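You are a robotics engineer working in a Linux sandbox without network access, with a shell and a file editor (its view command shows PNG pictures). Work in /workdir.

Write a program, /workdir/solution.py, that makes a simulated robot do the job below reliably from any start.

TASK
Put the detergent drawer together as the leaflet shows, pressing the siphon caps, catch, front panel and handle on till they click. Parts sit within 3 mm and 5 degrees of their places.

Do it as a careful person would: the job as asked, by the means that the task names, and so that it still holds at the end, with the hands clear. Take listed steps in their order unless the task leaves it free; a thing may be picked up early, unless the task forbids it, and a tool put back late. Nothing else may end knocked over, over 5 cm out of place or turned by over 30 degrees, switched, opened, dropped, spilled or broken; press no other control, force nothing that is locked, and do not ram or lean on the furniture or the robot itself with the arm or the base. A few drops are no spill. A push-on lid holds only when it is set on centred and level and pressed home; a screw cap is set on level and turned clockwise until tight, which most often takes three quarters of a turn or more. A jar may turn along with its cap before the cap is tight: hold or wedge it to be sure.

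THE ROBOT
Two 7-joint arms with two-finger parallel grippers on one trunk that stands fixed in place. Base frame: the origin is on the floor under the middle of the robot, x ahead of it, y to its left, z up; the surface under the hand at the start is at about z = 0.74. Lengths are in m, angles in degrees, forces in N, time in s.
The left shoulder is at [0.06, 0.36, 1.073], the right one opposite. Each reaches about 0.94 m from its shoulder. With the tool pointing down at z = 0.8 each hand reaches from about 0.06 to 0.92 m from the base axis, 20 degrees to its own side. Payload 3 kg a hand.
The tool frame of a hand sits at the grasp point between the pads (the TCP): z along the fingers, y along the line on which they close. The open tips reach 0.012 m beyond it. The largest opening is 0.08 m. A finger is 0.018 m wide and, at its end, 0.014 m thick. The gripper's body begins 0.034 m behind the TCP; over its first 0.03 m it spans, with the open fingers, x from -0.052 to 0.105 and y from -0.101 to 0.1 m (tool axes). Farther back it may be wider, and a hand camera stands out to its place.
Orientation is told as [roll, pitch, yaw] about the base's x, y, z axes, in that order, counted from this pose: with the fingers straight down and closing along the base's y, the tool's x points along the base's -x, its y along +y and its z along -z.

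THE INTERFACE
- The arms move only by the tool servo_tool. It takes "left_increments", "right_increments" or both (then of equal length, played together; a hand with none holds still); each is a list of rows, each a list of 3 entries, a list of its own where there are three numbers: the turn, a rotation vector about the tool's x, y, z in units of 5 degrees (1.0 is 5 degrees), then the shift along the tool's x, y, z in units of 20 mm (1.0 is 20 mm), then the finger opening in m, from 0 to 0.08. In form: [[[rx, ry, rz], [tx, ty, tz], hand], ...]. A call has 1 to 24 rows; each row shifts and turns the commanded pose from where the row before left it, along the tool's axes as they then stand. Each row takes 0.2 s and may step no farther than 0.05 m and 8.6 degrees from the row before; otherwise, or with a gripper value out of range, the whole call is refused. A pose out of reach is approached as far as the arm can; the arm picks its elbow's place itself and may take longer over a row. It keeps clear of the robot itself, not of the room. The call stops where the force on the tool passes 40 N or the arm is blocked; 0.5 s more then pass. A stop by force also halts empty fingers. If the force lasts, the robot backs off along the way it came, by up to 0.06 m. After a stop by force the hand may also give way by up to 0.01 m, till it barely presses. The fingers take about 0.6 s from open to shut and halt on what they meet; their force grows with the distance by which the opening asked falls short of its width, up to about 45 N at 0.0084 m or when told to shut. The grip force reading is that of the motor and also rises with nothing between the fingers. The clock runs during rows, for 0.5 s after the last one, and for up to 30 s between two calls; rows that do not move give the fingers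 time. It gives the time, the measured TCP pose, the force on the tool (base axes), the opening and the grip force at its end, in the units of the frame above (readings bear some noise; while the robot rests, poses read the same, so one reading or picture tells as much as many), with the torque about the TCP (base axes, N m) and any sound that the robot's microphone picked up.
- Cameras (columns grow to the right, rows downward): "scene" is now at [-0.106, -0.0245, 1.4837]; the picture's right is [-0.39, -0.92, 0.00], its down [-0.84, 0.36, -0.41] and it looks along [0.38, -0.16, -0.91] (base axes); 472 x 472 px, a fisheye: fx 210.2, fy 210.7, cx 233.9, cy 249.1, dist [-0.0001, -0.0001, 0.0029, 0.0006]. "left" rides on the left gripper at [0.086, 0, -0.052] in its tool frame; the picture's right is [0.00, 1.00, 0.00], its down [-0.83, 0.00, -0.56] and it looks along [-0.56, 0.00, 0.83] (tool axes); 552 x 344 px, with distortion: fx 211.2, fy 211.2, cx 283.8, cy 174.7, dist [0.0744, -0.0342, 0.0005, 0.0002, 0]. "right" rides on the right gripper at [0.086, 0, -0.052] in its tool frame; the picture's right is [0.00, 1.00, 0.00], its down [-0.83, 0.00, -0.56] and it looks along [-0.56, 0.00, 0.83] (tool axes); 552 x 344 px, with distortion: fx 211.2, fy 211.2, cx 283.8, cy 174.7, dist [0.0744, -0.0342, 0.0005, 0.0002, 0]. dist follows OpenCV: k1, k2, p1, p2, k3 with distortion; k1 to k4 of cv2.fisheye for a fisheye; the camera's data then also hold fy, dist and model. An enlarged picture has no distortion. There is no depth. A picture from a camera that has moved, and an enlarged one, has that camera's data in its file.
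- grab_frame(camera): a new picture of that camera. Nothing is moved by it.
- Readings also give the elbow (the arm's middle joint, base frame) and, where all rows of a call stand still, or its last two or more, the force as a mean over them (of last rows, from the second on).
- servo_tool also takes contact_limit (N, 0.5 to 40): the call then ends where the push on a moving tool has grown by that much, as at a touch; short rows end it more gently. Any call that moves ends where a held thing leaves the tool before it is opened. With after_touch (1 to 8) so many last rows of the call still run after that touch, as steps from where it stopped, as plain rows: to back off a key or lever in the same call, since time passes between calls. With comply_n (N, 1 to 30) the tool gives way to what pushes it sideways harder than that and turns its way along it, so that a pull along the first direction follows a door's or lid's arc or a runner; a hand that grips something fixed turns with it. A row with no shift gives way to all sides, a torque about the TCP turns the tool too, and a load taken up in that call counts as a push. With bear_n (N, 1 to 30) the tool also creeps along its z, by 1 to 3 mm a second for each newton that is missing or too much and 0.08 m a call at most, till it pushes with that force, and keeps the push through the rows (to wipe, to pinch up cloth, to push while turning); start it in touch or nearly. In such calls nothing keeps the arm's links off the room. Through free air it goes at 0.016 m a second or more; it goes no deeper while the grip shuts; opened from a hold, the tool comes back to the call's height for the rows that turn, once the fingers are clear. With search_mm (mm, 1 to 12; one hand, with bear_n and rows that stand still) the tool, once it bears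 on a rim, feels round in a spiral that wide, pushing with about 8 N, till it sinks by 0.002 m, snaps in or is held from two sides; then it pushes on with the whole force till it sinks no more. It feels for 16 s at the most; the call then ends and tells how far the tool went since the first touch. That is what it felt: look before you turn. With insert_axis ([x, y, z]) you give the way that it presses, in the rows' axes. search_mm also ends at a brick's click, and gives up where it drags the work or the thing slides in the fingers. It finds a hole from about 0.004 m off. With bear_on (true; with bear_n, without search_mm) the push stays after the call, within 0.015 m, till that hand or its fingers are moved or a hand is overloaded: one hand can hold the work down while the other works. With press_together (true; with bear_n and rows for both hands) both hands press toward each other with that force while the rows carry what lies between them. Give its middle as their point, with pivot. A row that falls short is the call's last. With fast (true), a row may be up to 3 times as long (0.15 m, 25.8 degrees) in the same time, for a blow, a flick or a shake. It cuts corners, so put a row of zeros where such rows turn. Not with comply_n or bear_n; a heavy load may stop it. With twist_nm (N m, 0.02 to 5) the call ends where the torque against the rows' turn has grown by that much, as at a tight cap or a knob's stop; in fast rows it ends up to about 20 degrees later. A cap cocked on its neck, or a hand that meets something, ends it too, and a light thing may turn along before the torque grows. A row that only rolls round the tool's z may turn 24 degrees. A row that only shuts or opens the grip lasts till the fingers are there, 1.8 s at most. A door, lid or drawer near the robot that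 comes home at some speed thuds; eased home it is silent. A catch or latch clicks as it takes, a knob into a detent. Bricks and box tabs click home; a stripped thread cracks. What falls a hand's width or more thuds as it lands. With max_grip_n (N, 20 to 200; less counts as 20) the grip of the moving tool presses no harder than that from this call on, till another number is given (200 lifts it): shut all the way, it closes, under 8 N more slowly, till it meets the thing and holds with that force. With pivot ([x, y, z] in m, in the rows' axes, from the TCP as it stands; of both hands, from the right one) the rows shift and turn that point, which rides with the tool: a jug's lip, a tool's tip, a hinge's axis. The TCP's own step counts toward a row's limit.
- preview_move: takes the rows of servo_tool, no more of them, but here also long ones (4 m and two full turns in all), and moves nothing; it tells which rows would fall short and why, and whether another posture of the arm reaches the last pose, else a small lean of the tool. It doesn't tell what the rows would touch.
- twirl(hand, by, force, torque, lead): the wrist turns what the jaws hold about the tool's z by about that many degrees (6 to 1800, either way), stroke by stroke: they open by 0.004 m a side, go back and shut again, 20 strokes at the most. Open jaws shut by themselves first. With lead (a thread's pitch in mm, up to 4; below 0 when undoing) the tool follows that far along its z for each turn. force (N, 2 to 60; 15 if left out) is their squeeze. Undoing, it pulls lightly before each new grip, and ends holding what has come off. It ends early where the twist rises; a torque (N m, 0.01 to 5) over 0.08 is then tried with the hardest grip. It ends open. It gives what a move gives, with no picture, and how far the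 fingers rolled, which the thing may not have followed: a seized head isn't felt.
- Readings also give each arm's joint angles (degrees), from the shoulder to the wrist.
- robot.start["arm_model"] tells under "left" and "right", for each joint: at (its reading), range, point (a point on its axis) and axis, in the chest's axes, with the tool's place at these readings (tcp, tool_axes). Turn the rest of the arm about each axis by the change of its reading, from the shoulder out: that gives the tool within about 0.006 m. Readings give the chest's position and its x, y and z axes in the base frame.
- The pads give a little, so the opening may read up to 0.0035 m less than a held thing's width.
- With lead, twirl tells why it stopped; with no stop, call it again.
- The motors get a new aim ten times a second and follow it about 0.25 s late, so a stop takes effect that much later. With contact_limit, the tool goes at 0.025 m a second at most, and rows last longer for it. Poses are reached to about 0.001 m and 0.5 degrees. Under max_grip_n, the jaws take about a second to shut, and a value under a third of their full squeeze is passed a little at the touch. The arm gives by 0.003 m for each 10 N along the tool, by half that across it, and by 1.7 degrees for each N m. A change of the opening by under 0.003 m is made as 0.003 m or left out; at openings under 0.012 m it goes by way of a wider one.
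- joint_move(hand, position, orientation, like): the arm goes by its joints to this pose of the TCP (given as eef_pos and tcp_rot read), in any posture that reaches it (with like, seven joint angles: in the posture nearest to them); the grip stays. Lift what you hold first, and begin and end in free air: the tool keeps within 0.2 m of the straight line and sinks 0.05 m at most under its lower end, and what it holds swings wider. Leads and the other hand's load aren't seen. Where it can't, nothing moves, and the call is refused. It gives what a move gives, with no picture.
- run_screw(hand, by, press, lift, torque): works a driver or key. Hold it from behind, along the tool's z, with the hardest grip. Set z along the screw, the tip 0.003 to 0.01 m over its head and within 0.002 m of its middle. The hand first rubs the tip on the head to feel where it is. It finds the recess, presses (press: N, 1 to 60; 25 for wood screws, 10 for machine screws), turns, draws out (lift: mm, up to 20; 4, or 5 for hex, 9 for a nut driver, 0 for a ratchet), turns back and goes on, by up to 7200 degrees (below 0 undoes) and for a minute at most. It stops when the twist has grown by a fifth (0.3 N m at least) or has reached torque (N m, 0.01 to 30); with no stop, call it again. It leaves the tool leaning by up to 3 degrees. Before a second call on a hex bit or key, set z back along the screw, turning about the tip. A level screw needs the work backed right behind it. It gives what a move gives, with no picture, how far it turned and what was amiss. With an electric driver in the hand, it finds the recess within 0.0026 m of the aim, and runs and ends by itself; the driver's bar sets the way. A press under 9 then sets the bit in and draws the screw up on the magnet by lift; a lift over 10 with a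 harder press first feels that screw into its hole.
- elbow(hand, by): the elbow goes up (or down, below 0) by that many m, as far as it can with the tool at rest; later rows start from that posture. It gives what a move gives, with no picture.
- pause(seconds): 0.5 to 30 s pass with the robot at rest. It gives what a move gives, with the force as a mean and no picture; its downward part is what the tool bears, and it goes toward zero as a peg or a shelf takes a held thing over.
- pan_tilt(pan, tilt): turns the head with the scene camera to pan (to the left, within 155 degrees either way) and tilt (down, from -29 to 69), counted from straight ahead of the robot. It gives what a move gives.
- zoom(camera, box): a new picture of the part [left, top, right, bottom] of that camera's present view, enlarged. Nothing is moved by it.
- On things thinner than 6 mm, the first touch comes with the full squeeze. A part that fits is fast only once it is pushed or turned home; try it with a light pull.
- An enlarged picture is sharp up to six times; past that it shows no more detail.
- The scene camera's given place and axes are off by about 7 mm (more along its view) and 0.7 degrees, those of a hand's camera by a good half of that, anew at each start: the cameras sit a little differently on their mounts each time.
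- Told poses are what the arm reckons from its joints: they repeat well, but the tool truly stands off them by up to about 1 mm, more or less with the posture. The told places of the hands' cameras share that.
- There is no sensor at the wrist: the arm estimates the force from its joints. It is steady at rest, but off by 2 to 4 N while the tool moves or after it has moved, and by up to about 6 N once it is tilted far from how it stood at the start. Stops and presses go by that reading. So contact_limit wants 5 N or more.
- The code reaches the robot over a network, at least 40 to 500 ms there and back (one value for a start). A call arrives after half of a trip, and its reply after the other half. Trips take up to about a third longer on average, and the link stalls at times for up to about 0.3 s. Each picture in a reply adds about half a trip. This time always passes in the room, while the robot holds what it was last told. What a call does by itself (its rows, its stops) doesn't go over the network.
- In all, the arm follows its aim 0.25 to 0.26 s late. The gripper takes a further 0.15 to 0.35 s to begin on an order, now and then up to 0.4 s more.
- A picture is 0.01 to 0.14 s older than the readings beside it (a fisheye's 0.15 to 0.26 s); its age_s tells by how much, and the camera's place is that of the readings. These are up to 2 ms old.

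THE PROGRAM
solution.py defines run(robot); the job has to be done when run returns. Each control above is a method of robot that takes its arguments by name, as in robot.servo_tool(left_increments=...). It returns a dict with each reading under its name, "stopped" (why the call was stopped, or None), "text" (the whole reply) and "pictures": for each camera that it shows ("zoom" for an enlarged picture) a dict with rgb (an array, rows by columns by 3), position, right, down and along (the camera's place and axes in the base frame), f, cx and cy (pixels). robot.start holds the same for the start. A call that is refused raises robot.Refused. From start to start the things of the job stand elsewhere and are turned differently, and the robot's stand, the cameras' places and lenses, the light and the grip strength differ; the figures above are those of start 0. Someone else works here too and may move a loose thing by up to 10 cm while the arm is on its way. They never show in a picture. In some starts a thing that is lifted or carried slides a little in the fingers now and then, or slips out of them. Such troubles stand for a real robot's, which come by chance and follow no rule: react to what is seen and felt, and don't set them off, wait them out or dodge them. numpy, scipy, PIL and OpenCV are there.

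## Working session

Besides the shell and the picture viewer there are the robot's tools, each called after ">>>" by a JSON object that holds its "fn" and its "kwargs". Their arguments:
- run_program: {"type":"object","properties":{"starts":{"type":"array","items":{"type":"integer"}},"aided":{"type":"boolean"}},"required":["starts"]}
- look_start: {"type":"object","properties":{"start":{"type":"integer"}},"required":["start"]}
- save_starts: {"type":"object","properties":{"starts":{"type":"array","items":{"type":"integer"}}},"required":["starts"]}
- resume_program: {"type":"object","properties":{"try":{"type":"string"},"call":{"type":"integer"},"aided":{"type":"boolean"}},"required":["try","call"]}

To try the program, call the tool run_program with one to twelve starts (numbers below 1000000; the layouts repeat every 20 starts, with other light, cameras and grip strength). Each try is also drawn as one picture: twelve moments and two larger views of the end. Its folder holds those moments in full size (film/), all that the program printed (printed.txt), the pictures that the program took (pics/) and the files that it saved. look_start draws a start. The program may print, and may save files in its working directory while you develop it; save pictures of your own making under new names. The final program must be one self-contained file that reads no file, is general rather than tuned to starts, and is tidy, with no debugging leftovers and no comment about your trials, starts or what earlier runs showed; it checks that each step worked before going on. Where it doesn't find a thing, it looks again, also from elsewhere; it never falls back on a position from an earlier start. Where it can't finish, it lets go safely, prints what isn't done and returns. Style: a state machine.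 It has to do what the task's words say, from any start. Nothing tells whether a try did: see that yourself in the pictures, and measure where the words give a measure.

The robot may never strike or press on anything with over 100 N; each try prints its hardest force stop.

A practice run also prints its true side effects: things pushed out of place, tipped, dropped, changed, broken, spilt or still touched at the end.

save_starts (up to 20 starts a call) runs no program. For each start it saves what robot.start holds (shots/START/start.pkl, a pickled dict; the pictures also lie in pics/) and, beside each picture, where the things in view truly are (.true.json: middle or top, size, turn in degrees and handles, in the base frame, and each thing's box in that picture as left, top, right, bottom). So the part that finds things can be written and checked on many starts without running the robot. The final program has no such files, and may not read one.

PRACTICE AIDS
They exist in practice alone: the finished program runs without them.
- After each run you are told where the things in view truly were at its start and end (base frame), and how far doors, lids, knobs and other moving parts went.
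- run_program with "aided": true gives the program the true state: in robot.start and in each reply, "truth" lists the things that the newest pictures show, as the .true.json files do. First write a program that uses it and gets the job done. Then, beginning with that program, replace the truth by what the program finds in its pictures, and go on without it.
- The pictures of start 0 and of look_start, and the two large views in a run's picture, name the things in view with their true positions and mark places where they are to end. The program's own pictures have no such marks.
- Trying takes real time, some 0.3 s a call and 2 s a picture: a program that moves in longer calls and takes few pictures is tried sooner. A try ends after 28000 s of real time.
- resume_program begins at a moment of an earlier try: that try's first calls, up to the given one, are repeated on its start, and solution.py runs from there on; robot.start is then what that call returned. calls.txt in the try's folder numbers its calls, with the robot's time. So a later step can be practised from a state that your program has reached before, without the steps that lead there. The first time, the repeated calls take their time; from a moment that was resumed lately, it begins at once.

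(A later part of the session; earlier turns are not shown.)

```bash
cd /workdir && cat src/60_planner.py
```

```text
# ---------------------------------------------------------------- planning

HOVER = 0.06        # the height over a grasp from which the hand looks and comes down
TUCK = 0.03         # how far the fingers go along their own axis to get under an overhang
CRUISE = 0.11       # the height over the table that hands and loads keep while they travel
PLAIN = 16          # a plain hold leans by no more than this from the part's own upright
CLOSING = {"x": turn("z", 90), "y": np.eye(4), "z": turn("x", 90), "yz": turn("x", -47)}

# What the planner allows: the arm's strain, the hand's clearance, and how much wider than a part the fingers open.
Limits = collections.namedtuple("Limits", "strain margin slack")
EASY, TIGHT = Limits(4, 2.5 * MM, 12 * MM), Limits(16, 0.0, 7 * MM)
# The stops that a part may make on its way to its seat: in the other hand, or on the table.
HANDED, UPRIGHT, LYING = "handed", "upright", "lying"
TABLE_WAYS = [(), (UPRIGHT,), (LYING, UPRIGHT), (HANDED,), (HANDED, UPRIGHT), (UPRIGHT, UPRIGHT)]
AIR_WAYS = [(), (HANDED,), (LYING, HANDED)]


@dataclass(eq=False)
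class Move:
    """One arm takes a body and lets go of it somewhere else."""
    arm: Arm
    body: Body
    hold: np.ndarray            # the tool in the body's frame
    ease: np.ndarray            # how the tool stands off that till the fingers turn the body
    width: float                # of the body between the pads
    opening: float              # of the fingers while they come and go
    cost: float
    goal: np.ndarray = None     # the body's pose on release; None if it goes to its seat
    rest: np.ndarray = None     # the pose in which it then comes to rest; for a seat, in the shell's frame
    early: float = 0.0          # how far above the seat the fingers let go
    then: object = None         # the other hand's move, if that takes the body over at the goal
    tuck: float = 0.0           # how far the fingers go in along their own axis, under an overhang

    @property
    def is_thin(self):
        return self.width < 0.01

    @property
    def play(self):
        """By how many degrees the body may be canted between the pads."""
        return 0.2 if self.is_thin else 0.7

    def tool(self, back=0.0):
        """The tool's pose for taking the body, or so far back from it."""
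        along = back if isinstance(self.body.carrier, Arm) else np.clip(back, 0, self.tuck)
        return backed(self.body.pose @ self.hold @ shift(z=-along), back - along) @ self.ease

    def square_up(self):
        """A thin part can only slide and swing between the flat pads: takes any cant out of its pose."""
        slip = untwist(self.body.local @ self.hold) * (1, 1, 1, 0, 1, 0)
        self.body.local = twist(slip) @ inv(self.hold)

    def righted(self, share):
        """The poses of body and tool when the fingers have raised the body so far, about its lowest corner."""
        corners, aligned = self.body.corners(), self.body.pose @ self.hold
        foot, pads = shift(*corners[corners[:, 2].argmin()]), apply(aligned, (0, 0, PAD))
        swing = foot @ twist(np.r_[0, 0, 0, aligned[:3, :3] @ untwist(self.ease)[3:] * share]) @ inv(foot)
        return swing @ self.body.pose, shift(*(apply(swing, pads) - pads)) @ aligned @ self.ease


def backed(tool, by):
    """The tool drawn back as steeply as its pads can slide along what is between them."""
    return shift(*unit((0, 0, 1) - tool[:3, 1] * tool[2, 1]) * by) @ tool


def tuck_under(body, tool, opening):
    """How far the fingers must draw back along their own axis before they can rise past the body."""
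    rising = (hand_body(backed(tool, by), opening, False) for by in (0.015, 0.03, 0.045))
    return TUCK * (lean_of(tool) > PLAIN and any(clearance(fingers, [body], MM) < 0 for fingers in rising))


def strains(arm, poses):
    """The arm's strain at each pose; equal poses are solved once."""
    rounded = np.reshape(poses, (-1, 16)).round(4) + 0.0
    _, first, index = np.unique(rounded, axis=0, return_index=True, return_inverse=True)
    return arm.solve(np.array(poses)[first])[1][index.ravel()]


def strains_with_hover(arm, tools):
    return strains(arm, list(tools) + [backed(tool, HOVER) for tool in tools]).reshape(2, -1).max(0)


def has_room(tool, opening, others, margin=EASY.margin, sink=MM):
    """Whether the hand fits there. Only the fingertips may touch the table."""
    hand = hand_body(tool, opening)
    heights = hand.corners()[:, 2] - TABLE
    return heights.min() > -sink and heights[16:].min() > margin and clearance(hand, others, 3 * MM) > margin


@functools.cache
def pad_poses(kind, count):
    """Every way for the pads to meet the part at its first so many grips, each with its width and the grip's number."""
    ways = {}
    for number, (point, axis, width) in enumerate(kind.grips[:count]):
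        for spin, lean, flip in itertools.product(kind.turns, np.arange(-180, 180, 7.5), (0, 180)):
            pads = turn("z", spin) @ shift(*np.array(point) * MM) @ CLOSING[axis]
            pads = pads @ DOWN @ turn("y", lean) @ turn("z", flip)
            ways.setdefault((pads.round(5) + 0.0).tobytes(), (pads, width * MM, number))
    return list(ways.values())


def is_plain(pads):
    return pads[2, 2] < -np.cos(np.radians(PLAIN))


def can_take(body, tool, opening, others, margin):
    """Whether the hand has room round the body. The fingertips may touch what it lies on."""
    grazing = abs(hand_body(tool, opening, False).corners()[:, 2].min() - body.corners()[:, 2].min()) < 0.6 * MM
    return has_room(raised(tool, grazing * (margin + 1.5 * MM)), opening, others, margin)


def easings(kind, slope, width):
    """By how much the fingers may come in more upright than the faces that they are to hold."""
    if not kind.is_plate:
        return [0] + [np.clip(slope, -18, 18)] * int(12 < abs(slope) < 62)
    return [0] + [slope - np.sign(slope) * left for left in (35, 20, 5) if width < 0.01 and 8 < abs(slope) - left < 60]


def lifts(kind, pads, tool, width, floor):
    """How far above the grip's middle the hand may stop. Its fingertips touch the floor only for a thin part."""
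    below = floor - hand_body(tool, width + EASY.slack, False).corners()[:, 2].min()
    if pads[2, 3] > floor + 7.2 * MM:
        return [by for by in max(0.0, below + 2 * MM) + np.array([0, 3 * MM]) if by < 8 * MM]
    return [max(0.0, below - 0.5 * MM)] if below < 13.5 * MM and (lean_of(tool) < 9 or not kind.is_plate) else []


def holds(kind, pose, plain):
    """The ways to take a part at the pose: (hold, ease, width, room needed between the fingers, cost)."""
    floor = apply(pose, kind.shape.corners)[:, 2].min()
    steepest = 0.12 if floor < TABLE + MM and not kind.is_plate else 0.96
    for local, width, number in pad_poses(kind, 1 if plain else None):
        pads = pose @ local
        if abs(pads[2, 1]) > steepest or pads[2, 2] > -0.28 or (plain and not is_plain(local)):
            continue
        slope = np.degrees(np.arcsin(pads[2, 1]))
        level = pads[:3, :3].T @ unit(np.cross((0, 0, 1), pads[:3, 1]))
        for eased in easings(kind, slope, width):
            ease = shift(z=PAD) @ twist(np.r_[0, 0, 0, level * np.radians(eased)]) @ shift(z=-PAD)
            tool = pads @ shift(z=-PAD) @ ease
            if lean_of(tool) < 54 and tool[2, 2] < 0 and abs(slope - eased) < 45:
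                span = width + kind.is_plate * 2 * (TIP - PAD) * abs(np.tan(np.radians(eased)))
                for by in {by for base in (TABLE, max(TABLE, floor)) for by in lifts(kind, pads, tool, span, base)}:
                    cost = (lean_of(tool) / 25) ** 2 + 80 * by + (eased / 15) ** 2
                    cost += (number > 1 and kind is not SHELL) * (1 + (local[0, 3] / 0.06) ** 2)
                    yield inv(pose) @ raised(tool, by) @ inv(ease), ease, width, span, cost


class Planner:
    """Chooses arms, holds, resting places, paths and points of view."""

    def __init__(self, rig, world):
        self.rig, self.world, self.limits = rig, world, EASY
        self.cornered = False       # whether only the last resort is left
        self.misses = []            # tool poses at which the fingers have shut in vain

    def picks(self, kind, body, others, plain=False, most_strain=None):
        """The moves by which an arm can take the body, the easiest first."""
        ways = [Move(None, body, hold, ease, width, min(OPEN, span + self.limits.slack), cost)
                for hold, ease, width, span, cost in holds(kind, body.pose, plain)]
        tools = [body.pose @ way.hold @ way.ease for way in ways]

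        @functools.cache
        def room(i):
            way, tool = ways[i], tools[i]
            shut = way.righted(1)[1] if kind.is_plate else tool
            if (self.misses_at(tool) > 1 or not can_take(body, tool, way.opening, others + [body], self.limits.margin)
                    or not can_take(body, shut, way.width, others, 0.0)):
                return False
            way.tuck = tuck_under(body, tool, way.opening)
            slanted = np.linalg.norm((way.tool(HOVER) - tool)[:2, 3]) > 5 * MM
            stages = [(HOVER, OPEN)] + [(back, way.opening) for back in (0.045, TUCK, 0.015) if slanted]
            return all(has_room(way.tool(back), opening, others + [body], 0.0) for back, opening in stages)
        moves = []
        for arm in self.rig.arms:
            if tools and arm.distance_to(body.centre()) < 1.0:
                across = (min(0.0, arm.side * body.centre()[1]) / 0.2) ** 2
                moves += [replace(way, arm=arm,
                                  cost=way.cost + across + strain + 3 * self.misses_at(tools[i]) + 80 * way.tuck)
                          for i, (way, strain) in enumerate(zip(ways, strains_with_hover(arm, tools)))
                          if strain < (most_strain or self.limits.strain) and room(i)]
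        return sorted(moves, key=lambda move: move.cost)

    def misses_at(self, tool):
        return sum(np.dot(gap(tool, miss), (1 / 0.012, 1 / 25)) < 1 for miss in self.misses)

    def seat_holds(self, step):
        """The plain holds with which an arm could let go of the step's part at its seat."""
        kind, world = step.kind, self.world
        seated = Body(kind.shape, raised(world.shell.pose @ step.seat, kind.loose / 2 * MM))
        if clearance(seated, world.obstacles(but=world.drawer() + [step.part]), 8 * MM) < 7 * MM:
            return []
        return self.picks(kind, seated, world.obstacles(but=[step.part]), True, 1.5)

    def pushing(self, step):
        """A move whose arm and hold suit a push on the step's seated part, or None."""
        above = Body(step.part.shape, raised(step.part.pose, step.kind.loose * MM))
        return next(iter(self.picks(step.kind, above, self.world.obstacles(but=[step.part]), True, 6)), None)

    def reseating(self, step, move):
        """The move, amended for the way the part really sits in the hand; None if it can't be seated so."""
        others, hold = self.world.obstacles(), inv(step.part.local)
        for early in np.linspace(move.early, step.kind.loose * MM, 4):
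            tool = raised(self.world.shell.pose @ move.rest @ hold, early)
            if has_room(tool, move.opening, others, MM) and strains_with_hover(move.arm, [tool])[0] < 6:
                return replace(move, early=early)
        return None

    def seating(self, step, picks):
        """The best way to go on from one of these picks to the seat, or None."""
        kind, shell, others = step.kind, self.world.shell, self.world.obstacles(but=[step.part])
        seats = [step.seat @ turn("z", spin) for spin in kind.turns]
        for early in np.array([0, 0.5, 1]) * kind.loose * MM:
            options = []
            for arm in self.rig.arms:
                ways = list(itertools.product([pick for pick in picks if pick.arm is arm][:240 // len(seats)], seats))
                tools = np.array([raised(shell.pose @ seat @ pick.hold, early) for pick, seat in ways])
                if ways:
                    across = (min(0.0, arm.side * (shell.pose @ step.seat)[1, 3]) / 0.2) ** 2
                    options += [(pick.cost + across + strain + (lean_of(tool) / 11) ** 2 + abs(yaw) / 400,
                                 tool, pick, seat)
                                for (pick, seat), tool, strain, yaw
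                                in zip(ways, tools, strains_with_hover(arm, tools), arm.lean_and_yaw(tools)[1])
                                if strain < (1.5 if lean_of(tool) < PLAIN else 3) and tool[2, 2] < -0.5]
            for cost, tool, pick, seat in sorted(options, key=lambda option: option[0])[:60]:
                if has_room(tool, pick.opening, others):
                    return replace(pick, cost=cost, rest=seat, early=early)
        return None

    def free_spots(self, shape, others):
        """The places on the table with the most room for the shape, and how much room each has to spare."""
        spots = box(np.arange(0.34, 0.8, 0.03), np.arange(-0.57, 0.6, 0.03), [TABLE + 4 * MM])
        room = [body.distance(spots) for body in others] + [self.world.table.inland(spots) - 0.02]
        spare = np.min(room, 0) - shape.radius
        roomy = spare > min(0.015, spare.max() - 0.01)
        return spots[roomy], spare[roomy]

    def landings(self, kind, picks, attitudes):
        """The best few ways to set a part down from these picks: (cost, pick, its attitude in the hand and at rest).
        It may be let go a little askew, so that the hand leans less; a plate falls flat from any slant."""
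        ways = []
        for pick, attitude, level in itertools.product(picks, attitudes, range(3)):
            tool, slant = attitude @ pick.hold, level * (30 if kind.is_plate and lean_of(attitude) > 45 else 5)
            if tool[2, 2] < -np.cos(np.radians(55 + slant)):
                held = twist(np.r_[0, 0, 0, unit(np.cross(tool[:3, 2], (0, 0, -1))) * np.radians(slant)]) @ attitude
                ways.append((pick.cost + level ** 2 + (lean_of(held @ pick.hold) / 25) ** 2, pick, held, attitude))

        def roomy(way):
            _, pick, held, attitude = way
            settled = [] if kind.is_plate else [Body(kind.shape, resting(kind.shape, attitude, 0, 0, 0))]
            return has_room(resting(kind.shape, held, 0, 0, 0) @ pick.hold, pick.opening, settled)
        return list(itertools.islice(filter(roomy, sorted(ways, key=lambda way: way[0])), 5))

    def set_downs(self, step, body, picks, attitudes):
        """Ways to set the part down from these picks in one of the attitudes, handy for its seat, the best first."""
        shape, seat = body.shape, (self.world.shell.pose @ step.seat)[:3, 3]
        others = self.world.obstacles(but=[step.part])
        finisher = min(self.rig.arms, key=lambda arm: arm.distance_to(seat))
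        spots, spare = self.free_spots(shape, others)
        options = []
        for arm in self.rig.arms:
            awkward = sum(((a.distance_to(spots) - 0.56) / 0.14) ** 2 for a in (arm, finisher))
< truncated lines 264-314 >
...:
            return self.seating(step, picks)
        if stops[0] == HANDED:
            moves = filter(None, itertools.islice(self.hand_overs(kind, picks, not (stops[1:] or kind.is_plate)), 60))
            moves = (replace(move, then=self.onward(step, body, [move.then], stops[1:])) for move in moves)
            return next((move for move in moves if move.then), None)
        attitudes = kind.standing() if stops[0] == UPRIGHT else kind.lying()
        moves = itertools.islice(self.set_downs(step, body, picks, attitudes), 6)
        return next((move for move in moves if self.next_move(step, Body(body.shape, move.rest), [stops[1:]])), None)

    def next_move(self, step, body, ways):
        """The first move of the first of these ways that leads to the step's seat, or None."""
        others = self.world.obstacles(but=[step.part])
        picks = functools.cache(lambda plain: self.picks(step.kind, body, others, plain))
        for stops in ways:
            plain = not stops and (not step.kind.is_plate or bool(picks(True)) or body.carrier is self.world.holder)
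            if picks(plain) and (move := self.onward(step, body, picks(plain), stops)):
                return move
        return None

    def advance(self, step):
        """The next move of the step's own part, or None if there is no way as things stand."""
        if any(other.picture < step.picture and not other.done for other in self.world.steps):
            return next(self.removals(step), None) or self.drag(step)
        ways = AIR_WAYS if step.kind.is_plate else TABLE_WAYS
        if step.name == "insert" and step.part.pose[2, 2] < 0.7:    # Its roof would catch on fingers that stand it up.
            ways = dict.fromkeys(AIR_WAYS + TABLE_WAYS)
        if step.part.carrier is self.world.holder and self.limits is EASY:
            ways = [()]
        return (self.next_move(step, step.part, ways) or self.drag(step)) if self.seat_holds(step) else None

    def open_spot(self, arm):
        """The pose in which the arm's load would touch the table at a free place, with the hand upright."""
        load, others = arm.load, self.world.obstacles()
        spots, spare = self.free_spots(load.shape, others)
        awkward = np.abs(arm.distance_to(spots) - 0.55) + 0.3 * np.linalg.norm(spots - load.centre(), axis=1)
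        awkward -= 2 * np.minimum(spare, 0.09)
        goals = [resting(load.shape, DOWN @ load.local, x, y, yaw)
                 for x, y, _ in spots[np.argsort(awkward)[:12]] for yaw in range(0, 360, 45)]
        tools = [raised(goal, 0.01) @ inv(load.local) for goal in goals]
        faults = [strain + gap(tool, arm.pose)[1] / 180 + 100 * (not has_room(tool, OPEN, others, sink=0.03))
                  for tool, strain in zip(tools, strains_with_hover(arm, tools))]
        return goals[np.argmin(faults)]

    def opens_way(self, step, poses):
        """Whether the step could go on if some bodies stood at other poses."""
        before = {body: body.local for body in poses}
        for body, pose in poses.items():
            body.pose = pose
        move = self.advance(step)
        for body, local in before.items():
            body.local = local
        return move is not None

    def removals(self, step):
        """Moves that take the step's part from where it is: to any free place, best to one where it stands."""
        picks = self.picks(step.kind, step.part, self.world.obstacles(but=[step.part]))
        for attitudes in (step.kind.standing(), step.kind.lying()):
            yield from itertools.islice(self.set_downs(step, step.part, picks, attitudes), 4)

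    def neighbours(self, step):
        """Groups of loose parts that might be in the step's way."""
        world, places = self.world, [step.part.centre(), (self.world.shell.pose @ step.seat)[:3, 3]]
        near = [other for other in world.steps if other is not step and other.part and other.part not in world.drawer()
                and np.linalg.norm(other.part.centre() - places, axis=1).min() < 0.25]
        plates = [other for other in near if other.part.carrier is world.holder]
        return [[other] for other in near] + [plates[:count] for count in range(2, len(plates) + 1)]

    def undoable(self):
        """Groups of seated parts that can be taken out again, the last one first."""
        seated = [step for step in reversed(self.world.steps) if step.done and not step.kind.bite]
        return [[step] for step in seated[1:-1]] + [seated[:count + 1] for count in range(len(seated))]

    def clear_away(self, step, groups):
        """A move that takes a part of one of these groups out of the step's way, or None."""
        for group in groups:
            gone = {other.part: raised(other.part.pose, -1) for other in group}
            if self.opens_way(step, gone):
                for other in group[:1] if group[0].done else group:
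                    if other.picture == step.picture and not other.done and (move := self.advance(other)):
                        return move
                    for move in self.removals(other):
                        if self.opens_way(step, gone | {other.part: move.rest}):
                            return move
        return None

    def touches(self, part, others):
        """The moves that set shut fingertips on top of the part, each with the point that it touches."""
        points, normals, _ = part.shape.surface(80, np.random.default_rng(0))
        tops = apply(part.pose, points[normals @ part.pose[2, :3] > 0.5])
        ways = list(itertools.product(tops, range(0, 360, 20), (0, -30, 30)))
        tools = [tool_pose(point, yaw, pitch) @ shift(np.sign(pitch) * 9.5 * MM, 0, -TIP) for point, yaw, pitch in ways]
        return [(Move(arm, part, inv(part.pose) @ tool, np.eye(4), 0.0, 0.0, strain + abs(pitch) / 10), point)
                for arm in self.rig.arms
                for (point, _, pitch), tool, strain in zip(ways, tools, strains_with_hover(arm, tools))
                if strain < self.limits.strain and has_room(raised(tool, 3 * MM), 0.0, others + [part], MM)]

    def draw_bearings(self, step):
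        """The directions in which the step's part may be drawn. The shell tends to follow what is drawn over its floor,
        unless that is a plate or a rolling cap."""
        bearings = [turn("z", bearing)[:3, 0] for bearing in range(0, 360, 8)]
        if step.part.carrier is None or step.kind.is_plate or self.cornered:
            return bearings
        return [bearing for bearing in bearings if step.name == "cap" and abs(bearing @ step.part.pose[:3, 2]) < 0.6]

    def drag(self, step):
        """A move that draws a loose part under the fingertips away from other things or into reach, or None."""
        part, others = step.part, self.world.obstacles(but=[step.part])
        floor, lengths, lift = (FLOOR, (0.015, 0.03, 0.05), 0.03) if part.carrier else (TABLE, (0.06, 0.12, 0.2), 0.0)
        if part.corners()[:, 2].min() > floor + 2.5 * MM or (self.limits is EASY and not step.kind.is_plate):
            return None
        picks = self.picks(step.kind, part, [])[:60] if part.carrier else []

        def room(pose, by, limit):
            return clearance(Body(part.shape, raised(pose, by)), others, limit)

        def handiness(pose):
            there, spare = Body(part.shape, pose), room(pose, lift, 0.09)
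            reach = min(arm.distance_to(there.centre()) for arm in self.rig.arms)
            takes = (can_take(there, pose @ pick.hold, pick.opening, others, self.limits.margin) for pick in picks)
            return spare + 0.05 * (spare > 0 and any(takes)) - 2 * max(0.0, abs(reach - 0.56) - 0.2)
        now, ways = handiness(part.pose), []
        for length, bearing in itertools.product(lengths, self.draw_bearings(step)):
            path = [shift(*bearing * way) @ part.pose for way in np.arange(length, MM, -lengths[0] / 3)]
            gain = handiness(path[0]) - now
            if gain > lengths[0] / 4 and self.world.table.inland(apply(path[0], part.shape.corners)).min() > 0.03:
                if all(room(pose, 4 * MM, MM) > 0 for pose in path):
                    ways.append((0.2 * length - gain, bearing, path))
        touches = self.touches(part, others) if ways else []
        for _, bearing, path in sorted(ways, key=lambda way: way[0])[:20]:
            # So that the part neither tips nor spins, the push should meet the table under its middle.
            astray = [np.linalg.norm((point + 0.5 * (point[2] - TABLE) * bearing - part.centre())[:2])
                      for _, point in touches]
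            for i in np.argsort([move.cost + 60 * off for (move, _), off in zip(touches, astray)])[:100]:
                move, tools = touches[i][0], [pose @ touches[i][0].hold for pose in path]
                if (all(has_room(tool, 0.0, others, MM) for tool in tools)
                        and strains(move.arm, tools).max() < self.limits.strain):
                    return replace(move, goal=path[0], rest=path[0])
        return None

    def plan(self, step):
        """The next move for the step, or None. The arms go toward their limits only where nothing else will do."""
        self.cornered = False
        for self.limits in (EASY, TIGHT):
            if move := self.advance(step) or self.clear_away(step, self.neighbours(step)) or self.slide(step):
                return move
        for self.cornered in (False, True) if step.askew else ():
            if move := (self.cornered and self.advance(step)) or self.clear_away(step, self.undoable()):
                return move
        return None

    def reach_excess(self, shell_poses):
        """For each pose of the shell: how far the worst remaining seat lies beyond an arm's easy reach."""
        excess = []
        for step in self.world.steps:
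            if not step.done:
                arms = self.rig.arms
                if step.part and step.part.carrier is self.world.holder:
                    arms = [min(arms, key=lambda arm: arm.distance_to(step.part.centre()))]
                seats = (shell_poses @ step.seat)[:, :3, 3]
                excess.append(np.min([np.abs(arm.distance_to(seats) - 0.56) - 0.16 for arm in arms], 0))
        return np.maximum(np.max(excess, 0), 0)

    def slide(self, step):
        """A move that slides the shell to where the step can be done, or None."""
        world, shell, start = self.world, self.world.shell, self.world.shell.pose
        others = world.obstacles(but=world.drawer())
        picks = [pick for pick in self.picks(SHELL, shell, world.obstacles(but=[shell])) if lean_of(pick.hold) < 24]
        shifts = np.arange(-0.22, 0.23, 0.02)
        steps = np.array(list(itertools.product(shifts, shifts, range(-90, 91, 15))))
        goals = np.array([shift(x, y) @ start @ turn("z", yaw) for x, y, yaw in steps])
        costs = 6 * self.reach_excess(goals) + np.hypot(steps[:, 0], steps[:, 1]) + np.abs(steps[:, 2]) / 500
        tried = [np.zeros(3)]
        for i in np.argsort(costs)[:3000]:
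            x, y, yaw = steps[i]
            path = (Body(shell.shape, shift(x * s, y * s) @ start @ turn("z", yaw * s)) for s in (1, 0.75, 0.5, 0.25))
            if np.linalg.norm((steps[i] - tried) / (0.035, 0.035, 20), axis=1).min() < 1 or len(tried) > 30:
                continue
            if all(world.table.inland(b.corners()).min() > 0.02 and clearance(b, others, 0.012) > 0.01 for b in path):
                tried.append(steps[i])
                pick = next((p for p in picks if strains(p.arm, [goals[i] @ p.hold])[0] < 3
                             and has_room(goals[i] @ p.hold, p.opening, others)), None)
                if pick and self.opens_way(step, {shell: goals[i]}):
                    return replace(pick, goal=goals[i], rest=goals[i])
        return None

    def bulk(self, arm, tool):
        """The hand and its load at a pose."""
        return [hand_body(tool, arm.opening)] + ([Body(arm.load.shape, tool @ arm.load.local)] if arm.load else [])

    def headroom(self, arm, tool):
        """How far the hand and its load are above the height at which they can travel."""
        top = max([TABLE + CRUISE] + [part.corners()[:, 2].max() + 0.02 for part in self.world.parts(None)])
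        return min(body.corners()[:, 2].min() for body in self.bulk(arm, tool)) - top

    def passes_leaflet(self, arm, tool, margin):
        return all(clearance(body, self.world.leaflet, 2 * margin) > margin for body in self.bulk(arm, tool))

    def route(self, arm, goal):
        """Poses that lead up, over everything on the table and down to the goal."""
        start = arm.aim
        if np.linalg.norm((goal - start)[:2, 3]) < 0.02 and gap(start, goal)[1] < 10:
            return arm.between(start, goal)
        inward = shift(-0.09, 0, 0.02)
        for drawn_in in (False, True):
            ends = [raised(pose, max(0.0, -self.headroom(arm, pose))) for pose in (start, goal)]
            sag = max(0.0, -min(self.headroom(arm, pose) for pose in arm.between(*ends)))
            up, over = (raised(pose, sag) for pose in ends)
            stations = [start, up] + [inward @ up, inward @ over] * drawn_in + [over, goal]
            path = [pose for a, b in itertools.pairwise(stations)
                    for pose in arm.between(a, b) + [b] * (b is up or b is over)]
            if strains(arm, path).max() < 8 and all(self.passes_leaflet(arm, pose, 0.01) for pose in path[:-1]):
                break
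        return path

    def crowds(self, arm, path):
        """Whether the path comes near the other arm."""
        return arm.apart(arm.solve(path)[0]).min() < 0.04

    def vantage(self, arm, target, distances, elevations, fault, alone=False):
        """The best tool pose for a look at the target, given what is faulty about each eye point; None if none."""
        tools = [arm.aim]
        for bearing, distance, elevation in itertools.product(range(0, 360, 20), distances, elevations):
            eye = target + apply(turn("z", bearing) @ turn("y", -elevation), (distance, 0, 0))
            tool = tool_pose((0, 0, 0), bearing + 180, np.clip(elevation - 54, -12, 25))
            tools.append(shift(*(eye - apply(tool, CAMERA_IN_TOOL))) @ tool)
        joints, strain = arm.solve(tools)
        usable = (strain < 1.5) & (alone | (arm.apart(joints) > 0.05))
        sight = unit(apply(inv(arm.aim), target) - CAMERA_IN_TOOL)
        usable[0] &= abs(sight[1]) < 0.15 and -0.9 < sight[0] < 0
        costs = {}
        for i in np.flatnonzero(usable):
            if self.headroom(arm, tools[i]) > 0 and self.passes_leaflet(arm, tools[i], 0.03):
                distance, angle = gap(tools[i], arm.aim)
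                effort = strain[i] + 0.5 * distance + angle / 600 + 0.15 * (i > 0)
                costs[i] = fault(apply(tools[i], CAMERA_IN_TOOL)) + effort
        for i in sorted(costs, key=costs.get)[:6]:
            if i == 0 or alone or not self.crowds(arm, self.route(arm, tools[i])):
                return tools[i]
        return None
```

```bash
cd /workdir && cat src/50_world.py
```

```text
# ---------------------------------------------------------------- what is where

@dataclass(eq=False)
class Step:
    """One step of the leaflet, with its part once that has been found."""
    picture: int                # steps that the leaflet shows in one picture may be taken in any order
    name: str
    seat: np.ndarray
    places: list                # things near which to search while the part is missing
    part: Body = None
    askew: bool = False         # whether the part lies on other things rather than on the table
    doubtful: bool = False      # whether the part might also lie another way round
    views: list = ()            # close views of the part since it was last touched
    pushes: int = 0             # how often the part has been pushed since it was last lifted
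    done: bool = False

    @property
    def kind(self):
        return KINDS[self.name]

    def put(self, part, askew=False):
        self.part, self.askew, self.doubtful, self.views = part, askew, False, []


class World:
    """The things on the table, as last seen."""

    def __init__(self):
        self.shell, self.holder = Body(SHAPES["shell"], np.eye(4)), Body(SHAPES["holder"], np.eye(4))
        self.leaflet, self.table = [], None
        self.surveyed = False       # whether the table has been looked over since a part last went missing
        self.steps = [Step(*entry, [self.shell, self.holder]) for entry in LEAFLET]
        for step in self.steps:
            step.put(Body(step.kind.shape, step.kind.stand, self.holder) if step.kind.is_plate else None)

    def parts(self, carrier):
        return [step.part for step in self.steps if step.part and step.part.carrier is carrier]

    def drawer(self):
        return [self.shell] + self.parts(self.shell)

    def known(self, but=()):
        """The modelled things that are not in a hand."""
        bodies = self.drawer() + [self.holder] + self.parts(self.holder) + self.parts(None) + self.leaflet
        return [body for body in bodies if body not in but]

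    def obstacles(self, but=()):
        return self.known(but) + self.table.clutter if self.table else self.leaflet

    def stray(self):
        """A step whose part has fallen into the shell, or None."""
        return next((step for step in self.steps if step.askew and step.part.carrier is self.shell), None)

    def forget_views(self):
        for step in self.steps:
            step.views = []

    def find_fixtures(self, views):
        """Finds the leaflet, the shell and the holder, and which way they face. Returns whether it could."""
        if leaflet := find_leaflet(views):
            self.leaflet = [leaflet]
        known = list(self.leaflet)
        for name, body in (("shell", self.shell), ("holder", self.holder)):
            found = find_box(name, views, known)
            if found is None:
                return False
            group = [body] + self.parts(body)

            def merit(pose):
                body.pose = pose
                return sum(fit(Body(one.shape, one.pose), [view], spread(5, 2, 0.3, 2),
                               known + [other for other in group if other is not one], 20)
                           for view in views for one in group)
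            body.pose = max((found.pose, found.pose @ turn("z", 180)), key=merit)
            known += group
            fit(body, views, on_mat(4, 2), known)
        return True

    def settle(self, views, lenses=()):
        """Fits the fixtures, and the lenses if given, to views of the shell. Returns how well each view suits."""
        for view in views:
            pin(view, self.shell, spread(5, 3, 0.4, 1), self.known())
        stands = {plate: plate.local for plate in self.parts(self.holder)}
        doubts = dict.fromkeys((self.shell, self.holder), on_mat(3, 1))
        doubts |= dict.fromkeys(stands, spread(1, 0.5, 0.5, 0.5))
        adjust(doubts, views, self.known(), lenses, (2 * MM, 1 * MM, 0.5 * MM, 0, 0))
        if stands:      # The plates show where the holder stands more surely than its own flat outline does.
            offset = np.median([plate.local - stand for plate, stand in stands.items()], 0)[:2, 3]
            self.holder.pose = self.holder.pose @ shift(*offset)
        for plate, stand in stands.items():
            plate.local = stand
        return [edge_score(self.shell, [view], self.known())[0] for view in views]

    def take_stock(self, views):
        """Finds the parts that rest on the table. Returns whether all parts are accounted for."""
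        loose = [step for step in self.steps if step.part is None or not (step.part.carrier or step.askew)]
        loose.sort(key=lambda step: (step.kind.shape.colour == WHITE, step.part is None))
        for step in loose:
            if step.part:
                self.lose(step)
        self.table = Table(views, self.known())
        for step in loose:
            step.put(next(iter(spot(step.kind, views, self.known(), self.table)), None))
        self.table, self.surveyed = Table(views, self.known()), True
        return all(step.part for step in self.steps)

    def sight(self, fixture, views, held=()):
        """Measures the shell or the holder anew. Returns whether it is still about where it was."""
        fixture.pose = level = on_table(*fixture.pose[:2, 3], heading(fixture.pose))
        seen = fit(fixture, views, spread(3, 0.3, 0.05, 1.5), self.known() + list(held)) > 0.25
        if not seen:
            fixture.pose = level
        return seen

    def confirm(self, views, place):
        """Whether the shell and the holder still stand where they did, as far as they are near the place."""
        near = [body for body in (self.shell, self.holder) if np.linalg.norm((body.centre() - place)[:2]) < 0.22]
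        return all([self.sight(body, views) for body in near]) or self.surveyed

    def examine(self, step, view):
        """Measures a step's part in a close view before it is taken. Returns whether it was seen."""
        kind, part, others = step.kind, step.part, self.known(but=[step.part])
        if part.carrier or step.askew:
            seen = fit(part, [view, *step.views], spread(1.5, 0.5, 0.7, 0.7), others) > 0.23
            self.keep_on_floor(part)
            return seen
        choices = kind.distinct(spot(kind, [view], others, self.table, part.centre()), 4)
        choices.append(Body(part.shape, part.pose))
        choices = [body for body in choices if fit(body, [view], spread(3, 0.2, 0.1, 8), others) > 0.3]
        if not choices:
            return False
        step.views = [view] + step.views[:3]
        merits = {body: support(body, step.views, others) for body in choices}
        best, *rivals = kind.distinct(sorted(choices, key=merits.get, reverse=True), 2)
        step.doubtful = any(merits[rival] > 0.75 * merits[best] for rival in rivals)
        part.pose = kind.nearest(best.pose, part.pose)
        return True

    def keep_on_floor(self, part):
        """Raises a part in the shell that seems to have sunk into its floor."""
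        if part.carrier is self.shell:
            part.pose = raised(part.pose, max(0.0, FLOOR - part.corners()[:, 2].min()))

    def lose(self, step):
        """Forgets a part that isn't where it should be."""
        step.places = [Body(step.part.shape, step.part.pose), self.shell, self.holder]
        step.put(None)
        self.surveyed = False

    def depth_in_guides(self, step, pose):
        """The seat that the part at this pose would take, and its height over that; None if it is off its guides."""
        local = inv(self.shell.pose) @ pose
        seat = step.kind.nearest(step.seat, local)
        *aside, above = (local - seat)[:3, 3]
        upright = gap(local, seat)[1] < (20 if step.name == "cap" else 4)
        return (seat, above) if upright and np.linalg.norm(aside) < 2.5 * MM and above > -3 * MM else None

    def find(self, step, views, place):
        """Finds a missing part near the place, however it lies. Returns whether it could."""
        kind, others, merits = step.kind, self.known(), {}
        fallen = replace(kind, rests=[*kind.rests, *kind.falls])
        level = kind.distinct(spot(fallen, views, others, self.table, place), 6)

        def weigh(bodies):
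            for body in bodies:
                doubt = spread(3, 0.2, 0.1, 8) if body in level else spread(3, 3, 4, 4)
                if np.linalg.norm((body.centre() - place)[:2]) < 0.2 and fit(body, views, doubt, others, 20) > 0.23:
                    sunk = max(TABLE - body.corners()[:, 2].min(), -clearance(body, others))
                    if sunk < 2.5 * MM or self.depth_in_guides(step, body.pose):
                        merits[body] = support(body, views, others) * (1.1 if body in level else 1)
        weigh(level + kind.distinct(Search(kind.shape, views, others, place).guesses(), 16))
        weigh(Body(kind.shape, raised(self.shell.pose @ step.seat, by * MM)) for by in (0, 6, 12))
        if kind.is_plate:
            weigh(Body(kind.shape, self.holder.pose @ kind.stand @ shift(by * MM)) for by in range(-36, 37, 12))
        for body in sorted(merits, key=merits.get)[-1:]:
            about = body.pose @ shift(*kind.shape.middle)
            weigh(Body(kind.shape, about @ twist(np.r_[0, 0, 0, face]) @ shift(*-kind.shape.middle))
                  for face in FACES.as_rotvec())
        best = max(merits, key=merits.get, default=None)
        if best is None or merits[best] < 0.02 * len(views):
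            return False
        if step.name == "cap" and best not in level:
            spins = (best.pose @ turn("z", spin) for spin in range(0, 180, 2))
            best.pose = min(spins, key=lambda pose: abs(pose[:3, 0] @ self.shell.pose[:3, 0]))
        step.put(best, best not in level)
        step.views = views
        self.table.clutter = [heap for heap in self.table.clutter if clearance(best, [heap]) > 0]
        seat, above = self.depth_in_guides(step, best.pose) or (None, np.inf)
        if above < (kind.loose if step.pushes < 2 else 3) * MM:
            step.put(Body(kind.shape, seat, self.shell))
        elif step.askew and (np.abs(apply(inv(self.shell.pose), best.centre())) < self.shell.shape.high)[:2].all():
            best.ride(self.shell)
            self.keep_on_floor(best)
        return True
```

```bash
cd /workdir && sed -n 260,318p src/60_planner.py
```

```text
        spots, spare = self.free_spots(shape, others)
        options = []
        for arm in self.rig.arms:
            awkward = sum(((a.distance_to(spots) - 0.56) / 0.14) ** 2 for a in (arm, finisher))
            awkward -= 20 * np.minimum(spare, 0.08)
            awkward += 1.5 * (np.linalg.norm(spots - body.centre(), axis=1) + np.linalg.norm(spots - seat, axis=1))
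            landings = self.landings(step.kind, [pick for pick in picks if pick.arm is arm], attitudes)
            tries = [(cost + awkward[i], pick, *(resting(shape, pose, *spots[i, :2], yaw) for pose in (held, attitude)))
                     for cost, pick, held, attitude in landings
                     for i in np.argsort(awkward)[:30:3] for yaw in range(0, 360, 30)]
            if tries:
                strain = strains(arm, [goal @ pick.hold for _, pick, goal, _ in tries])
                options += [replace(pick, cost=cost + s, goal=goal, rest=rest)
                            for (cost, pick, goal, rest), s in zip(tries, strain) if s < 2.5]
        offered = []
        for move in sorted(options, key=lambda move: move.cost):
            fresh = all(np.dot(gap(move.rest, rest), (1 / 0.08, 1 / 70)) > 1 for rest in offered)
            if fresh and has_room(move.goal @ move.hold, move.opening, others):
                offered.append(move.rest)
                yield move

    def meeting(self, pick, take):
        """The body's pose in the air at which both arms hold it with the least strain, and that strain."""
        mine, theirs = pick.hold[:3, 2], take.hold[:3, 2]
        leftward, up = unit(theirs - mine) * pick.arm.side, -unit(mine + theirs)
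        frame = shift(*(pick.hold + take.hold)[:3, 3] / 2)
        frame[:3, :3] = np.c_[np.cross(leftward, up), leftward, up]
        tries = itertools.product((0.5, 0.58, 0.66), (0, -25, 25), (0, -15, -30, 15), (0, -12, 12))
        poses = np.array([shift(x, 0, TABLE + 0.24) @ turn("z", yaw) @ turn("y", roll) @ turn("x", tip) @ inv(frame)
                          for x, yaw, roll, tip in tries])
        strain = strains(pick.arm, poses @ pick.hold) + strains(take.arm, poses @ take.hold)
        strain += strains(take.arm, poses @ take.hold @ shift(z=-2 * HOVER))
        return poses[strain.argmin()], strain.min()

    def hand_overs(self, kind, picks, plain):
        """Ways to go on from these picks and hold the part out to the other hand, the best first."""
        takes = [(pads @ shift(z=-PAD), width, (lean_of(pads) / 18) ** 2 + (number > 0))
                 for pads, width, number in pad_poses(kind, 1 if plain else None)
                 if is_plain(pads) or (not plain and pads[2, 2] < -0.6)]
        pairs = [(pick.cost + cost + 6 * along ** 2, pick, hold, width)
                 for pick in picks[:120] for hold, width, cost in takes
                 if -0.75 < (along := pick.hold[:3, 2] @ hold[:3, 2]) < 0.6]
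        for cost, pick, hold, width in sorted(pairs, key=lambda pair: pair[0])[:20000]:
            giver, opening = [hand_body(pick.hold, pick.opening)], min(OPEN, width + EASY.slack)
            stages = (hand_body(hold, opening), hand_body(hold @ shift(z=-HOVER), OPEN))
            if (all(clearance(hand, giver, 0.014) > 0.012 for hand in stages)
                    and clearance(stages[0], [Body(kind.shape, np.eye(4))]) > 2 * MM):
                take = Move(self.rig.other(pick.arm), pick.body, hold, np.eye(4), width, opening, cost)
                goal, strain = self.meeting(pick, take)
                yield replace(pick, goal=goal, rest=goal, then=take) if strain < self.limits.strain else None

    def onward(self, step, body, picks, stops):
        """The first move of a way from one of these picks to the seat, with these stops; None if there is none."""
        kind = step.kind
        if not stops:
            return self.seating(step, picks)
        if stops[0] == HANDED:
            moves = filter(None, itertools.islice(self.hand_overs(kind, picks, not (stops[1:] or kind.is_plate)), 60))
            moves = (replace(move, then=self.onward(step, body, [move.then], stops[1:])) for move in moves)
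```

```bash
cd /workdir && sed -n 1,300p src/70_job.py
```

```text
# ---------------------------------------------------------------- the job

# Points of view for a survey, for the left hand (mirrored for the right): position, yaw and pitch.
STATIONS = [((0.62, 0.22, 1.08), 0, 25), ((0.70, 0.28, 1.08), -70, 15),
            ((0.58, 0.42, 1.02), 20, 25), ((0.44, 0.2, 1.04), 0, 15),
            ((0.74, 0.4, 1.0), -20, 10), ((0.5, 0.3, 1.14), -45, 20)]
# Sideways offsets (mm) that are tried in turn when a part meets a rim instead of going in.
RETRIES = [(0, 0), (0, 0), (0.9, 0.5), (-0.9, -0.5), (0.9, -0.5), (-0.9, 0.5), (1.8, 0), (-1.8, 0), (0, 1.2), (0, -1.2)]
MOST_VISITS, MOST_SURVEYS = 30, 6       # for each step of the leaflet


class Job:
    """The state machine. Each state is a method that returns the next one."""

    def __init__(self, robot):
        self.rig, self.world = Rig(robot), World()
        self.planner, self.visits = Planner(self.rig, self.world), collections.Counter()
        self.move, self.calibrated, self.jams, self.clicks = None, False, 0, 0

    def run(self, state):
        while state:
            self.visits[state, self.step] += 1
            if self.visits[state, self.step] > (MOST_SURVEYS if state == self.survey else MOST_VISITS):
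                state = self.give_up
            try:
                state = state()
            except Slipped:
                state = self.dropped
            except (self.rig.robot.Refused, ValueError, cv2.error) as trouble:  # a refused call or a useless picture
                print("Broken off:", trouble)
                state = None if state == self.give_up else self.survey

    @property
    def step(self):
        return next((step for step in self.world.steps if not step.done), None)

    @property
    def moved(self):
        """The step whose part the present move takes; None if it takes the shell."""
        return next((step for step in self.world.steps if step.part is self.move.body), None)

    @property
    def missing(self):
        """A step whose part is missing and can still be searched for, or None."""
        return next((step for step in self.world.steps if step.part is None and step.places), None)

    @property
    def needs_click(self):
        return self.step.kind.bite > 0 and self.rig.clicks == self.clicks

    # ---- shared actions

    def rise(self, arm):
        """Goes straight up till the hand is well clear of everything."""
        arm.glide(raised(arm.aim, max(0.0, 0.06 - self.planner.headroom(arm, arm.aim))))

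    def follow_route(self, arm, goal):
        """Goes along the route to the goal. Its last stretch, down among the things, is slow and ends at a touch."""
        path = self.planner.route(arm, goal)
        free = max((i + 1 for i, pose in enumerate(path) if self.planner.headroom(arm, pose) > -MM), default=0)
        return arm.play(path[:free]) or arm.play(path[free:], contact_limit=15)

    def travel(self, arm, goal):
        """Goes to the goal through free air, after sending the other arm away if it is in the way.
        Returns why it was stopped, or None."""
        other = self.rig.other(arm)
        if arm.drift() > 40:
            self.rise(arm)
            arm.unfold(arm.aim)
        if goal is not arm.parking and self.planner.crowds(arm, self.planner.route(arm, goal)):
            self.travel(other, other.parking)
        stopped = self.follow_route(arm, goal)
        if stopped == "fell short" and self.planner.headroom(arm, arm.pose) > -0.01:
            arm.unfold(arm.parking)
            stopped = self.follow_route(arm, goal)
        if not stopped and arm.drift() > 20:
            self.rig.call("elbow", hand=arm.name, by=0.3)
        return stopped

    def close_on(self, move):
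        """Goes in and shuts the fingers. Returns whether they hold something of the right width."""
        arm = move.arm
        arm.opening = move.opening
        arm.home_in(move.tool(0.045))
        if any(arm.lower(move.tool(back), 8, 5 * MM) > 2.5 * MM for back in dict.fromkeys((move.tuck, 0.0))):
            return False
        if self.moved and self.moved.kind.is_plate and gap(move.ease, np.eye(4))[1] > 1:
            arm.grip(move.width + 11 * MM)
            arm.play([move.righted(share)[1] for share in np.linspace(0.1, 1, 10)], contact_limit=15)
            move.body.pose, move.ease = move.righted(1)[0], np.eye(4)
        arm.grip(0)
        return max(SHUT, move.width - 7 * MM) < arm.width < move.width + 4 * MM

    def release(self):
        """Opens the fingers and draws them clear."""
        arm = self.move.arm
        arm.load = None
        arm.grip(self.move.opening)
        out = arm.aim @ shift(z=-tuck_under(self.move.body, arm.aim, arm.opening))
        arm.play(arm.between(arm.aim, out, 0.015) + arm.between(out, backed(out, HOVER), 0.015))

    def lay_down(self, goal, rest):
        """Lowers the held part from above its goal till it touches, and lets go. It then comes to rest."""
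        arm, part = self.move.arm, self.move.body
        arm.lower(raised(goal, -1.5 * MM) @ inv(part.local), 6)
        part.carrier, part.local = None, rest
        self.moved.put(part)
        self.release()

    def look_round(self, target, arms, distances, elevations, views=()):
        """Adds a view of the target by each of the arms in turn, each from a side that is new to it."""
        views = list(views)
        for arm in arms:
            sides = [unit((view.told[:3, 3] - target)[:2]) for view in views if view.lens is arm.lens]

            def fault(eye):
                alike = (unit((eye - target)[:2]) @ side for side in sides)
                return 6 * np.linalg.norm(eye - target) + 2 * max(alike, default=0)
            arm.opening = OPEN
            post = self.planner.vantage(arm, target, distances, elevations, fault, alone=True)
            if post is not None and not self.travel(arm, post):
                views.append(arm.look())
        return views

    def observe(self, arm, target, part):
        """An enlarged view of the part from across the holding hand's own view, by the other hand; or none."""
        other, own = self.rig.other(arm), unit((apply(arm.pose, CAMERA_IN_TOOL) - target)[:2])
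        points = apply(part.pose, part.shape.points[::max(1, len(part.shape.points) // 40)])
        screens = [arm.hand()] + self.world.leaflet

        def fault(eye):
            hidden = np.any([screen.hides(points, eye) for screen in screens], 0).mean()
            return 3 * (unit((eye - target)[:2]) @ own) ** 2 + 4 * hidden + 3 * np.linalg.norm(eye - target)
        other.opening = OPEN
        post = self.planner.vantage(other, target, (0.3, 0.38, 0.46, 0.56), (18, 26, 36), fault)
        if post is None or (post is not other.aim and self.travel(other, post)):
            return []
        return [other.look(np.vstack([part.corners(), target + box(*[(-0.05, 0.05)] * 2, (-0.07, 0))]))]

    def measure_in_hand(self, views):
        """Fits the held part to the views, allowing for more and more slip. Returns whether it was seen."""
        move, arm, part = self.move, self.move.arm, self.move.body
        guesses = [(1.5, 2, 0), (5, 12, 0), (10, 30, 0)]
        if move.is_thin:
            move.square_up()
        else:
            guesses += [(3, 5, -16), (3, 5, 16)]
        start, found = part.pose, [(0.2, part.pose)]
        for slip, swing, cant in guesses:
            part.pose = arm.pose @ turn("x", cant) @ inv(arm.pose) @ start
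            doubt = slide_in(arm.pose, part, slip, swing, move.play + abs(cant) / 4)
            score = fit(part, views, doubt, self.world.known())
            found.append((score - 0.01 * slip - 0.003 * abs(cant), part.pose))
        score, part.pose = max(found, key=lambda entry: entry[0])
        return score > 0.2

    def press_down(self, arm, limits):
        """Presses harder and harder till a click is heard."""
        for limit in limits:
            if self.needs_click:
                arm.lower(raised(arm.aim, -0.018), limit, 1.5 * MM)

    def withdraw(self):
        for arm in self.rig.arms:
            arm.opening = OPEN
            self.travel(arm, arm.parking)

    # ---- states: finding things

    def survey(self):
        """Looks over the table from above, from more and more places till everything is found.
        Each further survey for the same step begins with more of them."""
        views, self.planner.misses = [], []
        fewest = min(4 * self.visits[self.survey, self.step], 2 * len(STATIONS))
        for position, yaw, pitch in STATIONS:
            for arm in self.rig.arms:
                arm.opening = arm.opening if arm.load else OPEN
                self.travel(arm, tool_pose(np.multiply(position, (1, arm.side, 1)), yaw * arm.side, pitch))
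            for arm in self.rig.arms:
                views.append(arm.look())
                views[-1].hidden_by += [Body(a.load.shape, a.load.pose) for a in self.rig.arms if a.load]
                if len(views) <= 2 and not self.calibrated:
                    views[-1].learn_cast()
            if len(views) >= fewest and len(views) % 4 == 0 and self.world.find_fixtures(views):
                self.world.settle(views, [] if self.calibrated else [arm.lens for arm in self.rig.arms])
                if not self.calibrated:
                    self.world.take_stock(views)
                    if not self.calibrate(views):
                        return self.survey
                if self.world.take_stock(views) or len(views) == 2 * len(STATIONS):
                    return self.carry if any(arm.load for arm in self.rig.arms) else self.plan
        return self.survey

    def calibrate(self, views):
        """Adds close views of the shell from different sides and fits the lenses. Returns whether all agree."""
        left, right = self.rig.arms
        close = self.look_round(self.world.shell.centre(), (left, left, right, right), (0.24, 0.3, 0.38), (40, 60))
        self.calibrated = min(self.world.settle(views + close, [left.lens, right.lens])) > 0.22
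        if not self.calibrated:
            left.lens.error, right.lens.error = np.zeros((2, 7))
        return self.calibrated

    def dropped(self):
        """The part has left the fingers."""
        self.world.lose(self.moved)
        self.move.arm.load = None
        self.rise(self.move.arm)
        return self.search

    def search(self):
        """Looks for a missing part from close by and from all sides."""
        step = self.missing
        place = np.r_[step.places[0].centre()[:2], TABLE + 0.02]
        near = min(self.rig.arms, key=lambda arm: arm.distance_to(place))
        views = self.look_round(place, [near] * 4, (0.24, 0.3, 0.38), (50, 70))
        if not self.world.confirm(views, place):
            return self.survey
        del step.places[0]
        return self.plan if views and self.world.find(step, views, place) else self.survey

    # ---- states: taking and carrying

    def plan(self):
        if self.step is None:
            return self.finish
        if self.missing:
            return self.search
        if self.step.part is None:
            return self.survey
        if self.step.part.carrier is self.world.shell and not self.step.askew:
            return self.push
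        self.move, self.jams = self.planner.plan(self.world.stray() or self.step), 0
        if self.move is None:
            return self.survey
        self.world.steps.sort(key=lambda step: (step.picture, not step.done, step is not self.moved))
        return self.approach if self.move.width else self.drag

    def approach(self):
        """Hovers over the thing and looks whether it is where it was thought to be."""
        move, world, step = self.move, self.world, self.moved
        move.arm.opening = OPEN
        if self.travel(move.arm, move.tool(HOVER)):
            return self.survey
        before, view = move.tool(), move.arm.look()
        fixture = move.body.carrier if step else world.shell
        if fixture and not world.sight(fixture, [view]):
            return self.survey
        if step and not world.examine(step, view):
            world.lose(step)
            return self.search
        if step and step.doubtful and len(step.views) < 3:
            step.views = self.look_round(move.body.centre(), [move.arm] * 2, (0.22, 0.3), (45, 60), step.views)
            return self.plan
        distance, angle = gap(before, move.tool())
        unmoved = distance < 0.012 and angle < 14
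        roomy = can_take(move.body, move.tool(), move.opening, world.obstacles(), self.planner.limits.margin - 1.5 * MM)
        return self.grasp if unmoved and roomy else self.plan

    def grasp(self):
        tool = self.move.tool()
        if self.close_on(self.move):
            return self.lift if self.moved else self.slide
        self.planner.misses.append(tool)
        self.release()
        if self.moved and self.moved.askew:
            self.world.lose(self.moved)
        return self.plan

    def slide(self):
        """Slides the shell over the table to where the hands can work on it."""
        arm, shell = self.move.arm, self.world.shell
        hold, start = inv(shell.pose) @ arm.aim, shell.pose
        yaw, way = heading(inv(start) @ self.move.goal), (self.move.goal - start)[:3, 3]
        count = int(max(np.linalg.norm(way) / 0.008, abs(yaw) / 3)) + 1
        arm.play([shift(*way * s) @ start @ turn("z", yaw * s) @ hold for s in np.arange(1, count + 1) / count])
        there = arm.pose @ inv(hold)
        shell.pose = on_table(*there[:2, 3], heading(there))
        self.world.forget_views()
        self.release()
        return self.plan if self.world.sight(shell, [arm.look()]) else self.survey

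    def drag(self):
        """Draws a part out into the open under the shut fingertips."""
        move, arm = self.move, self.move.arm
        arm.opening = 0.0
        if not self.travel(arm, move.tool(HOVER)):
            arm.lower(move.tool(-0.015), 6, 5 * MM)
            arm.glide(move.goal @ inv(move.body.pose) @ arm.aim, 0.008, bear_n=6)
            arm.aim, move.body.pose = arm.pose, move.goal
            arm.glide(raised(arm.aim, HOVER), 0.015)
        self.world.lose(self.moved)
        return self.search

    def lift(self):
        move, arm, part = self.move, self.move.arm, self.move.body
        local = move.ease @ inv(arm.pose) @ part.pose
        part.carrier, part.local = arm, shift(y=-(local @ move.hold)[1, 3]) @ local
        arm.load, self.clicks = part, self.rig.clicks
```

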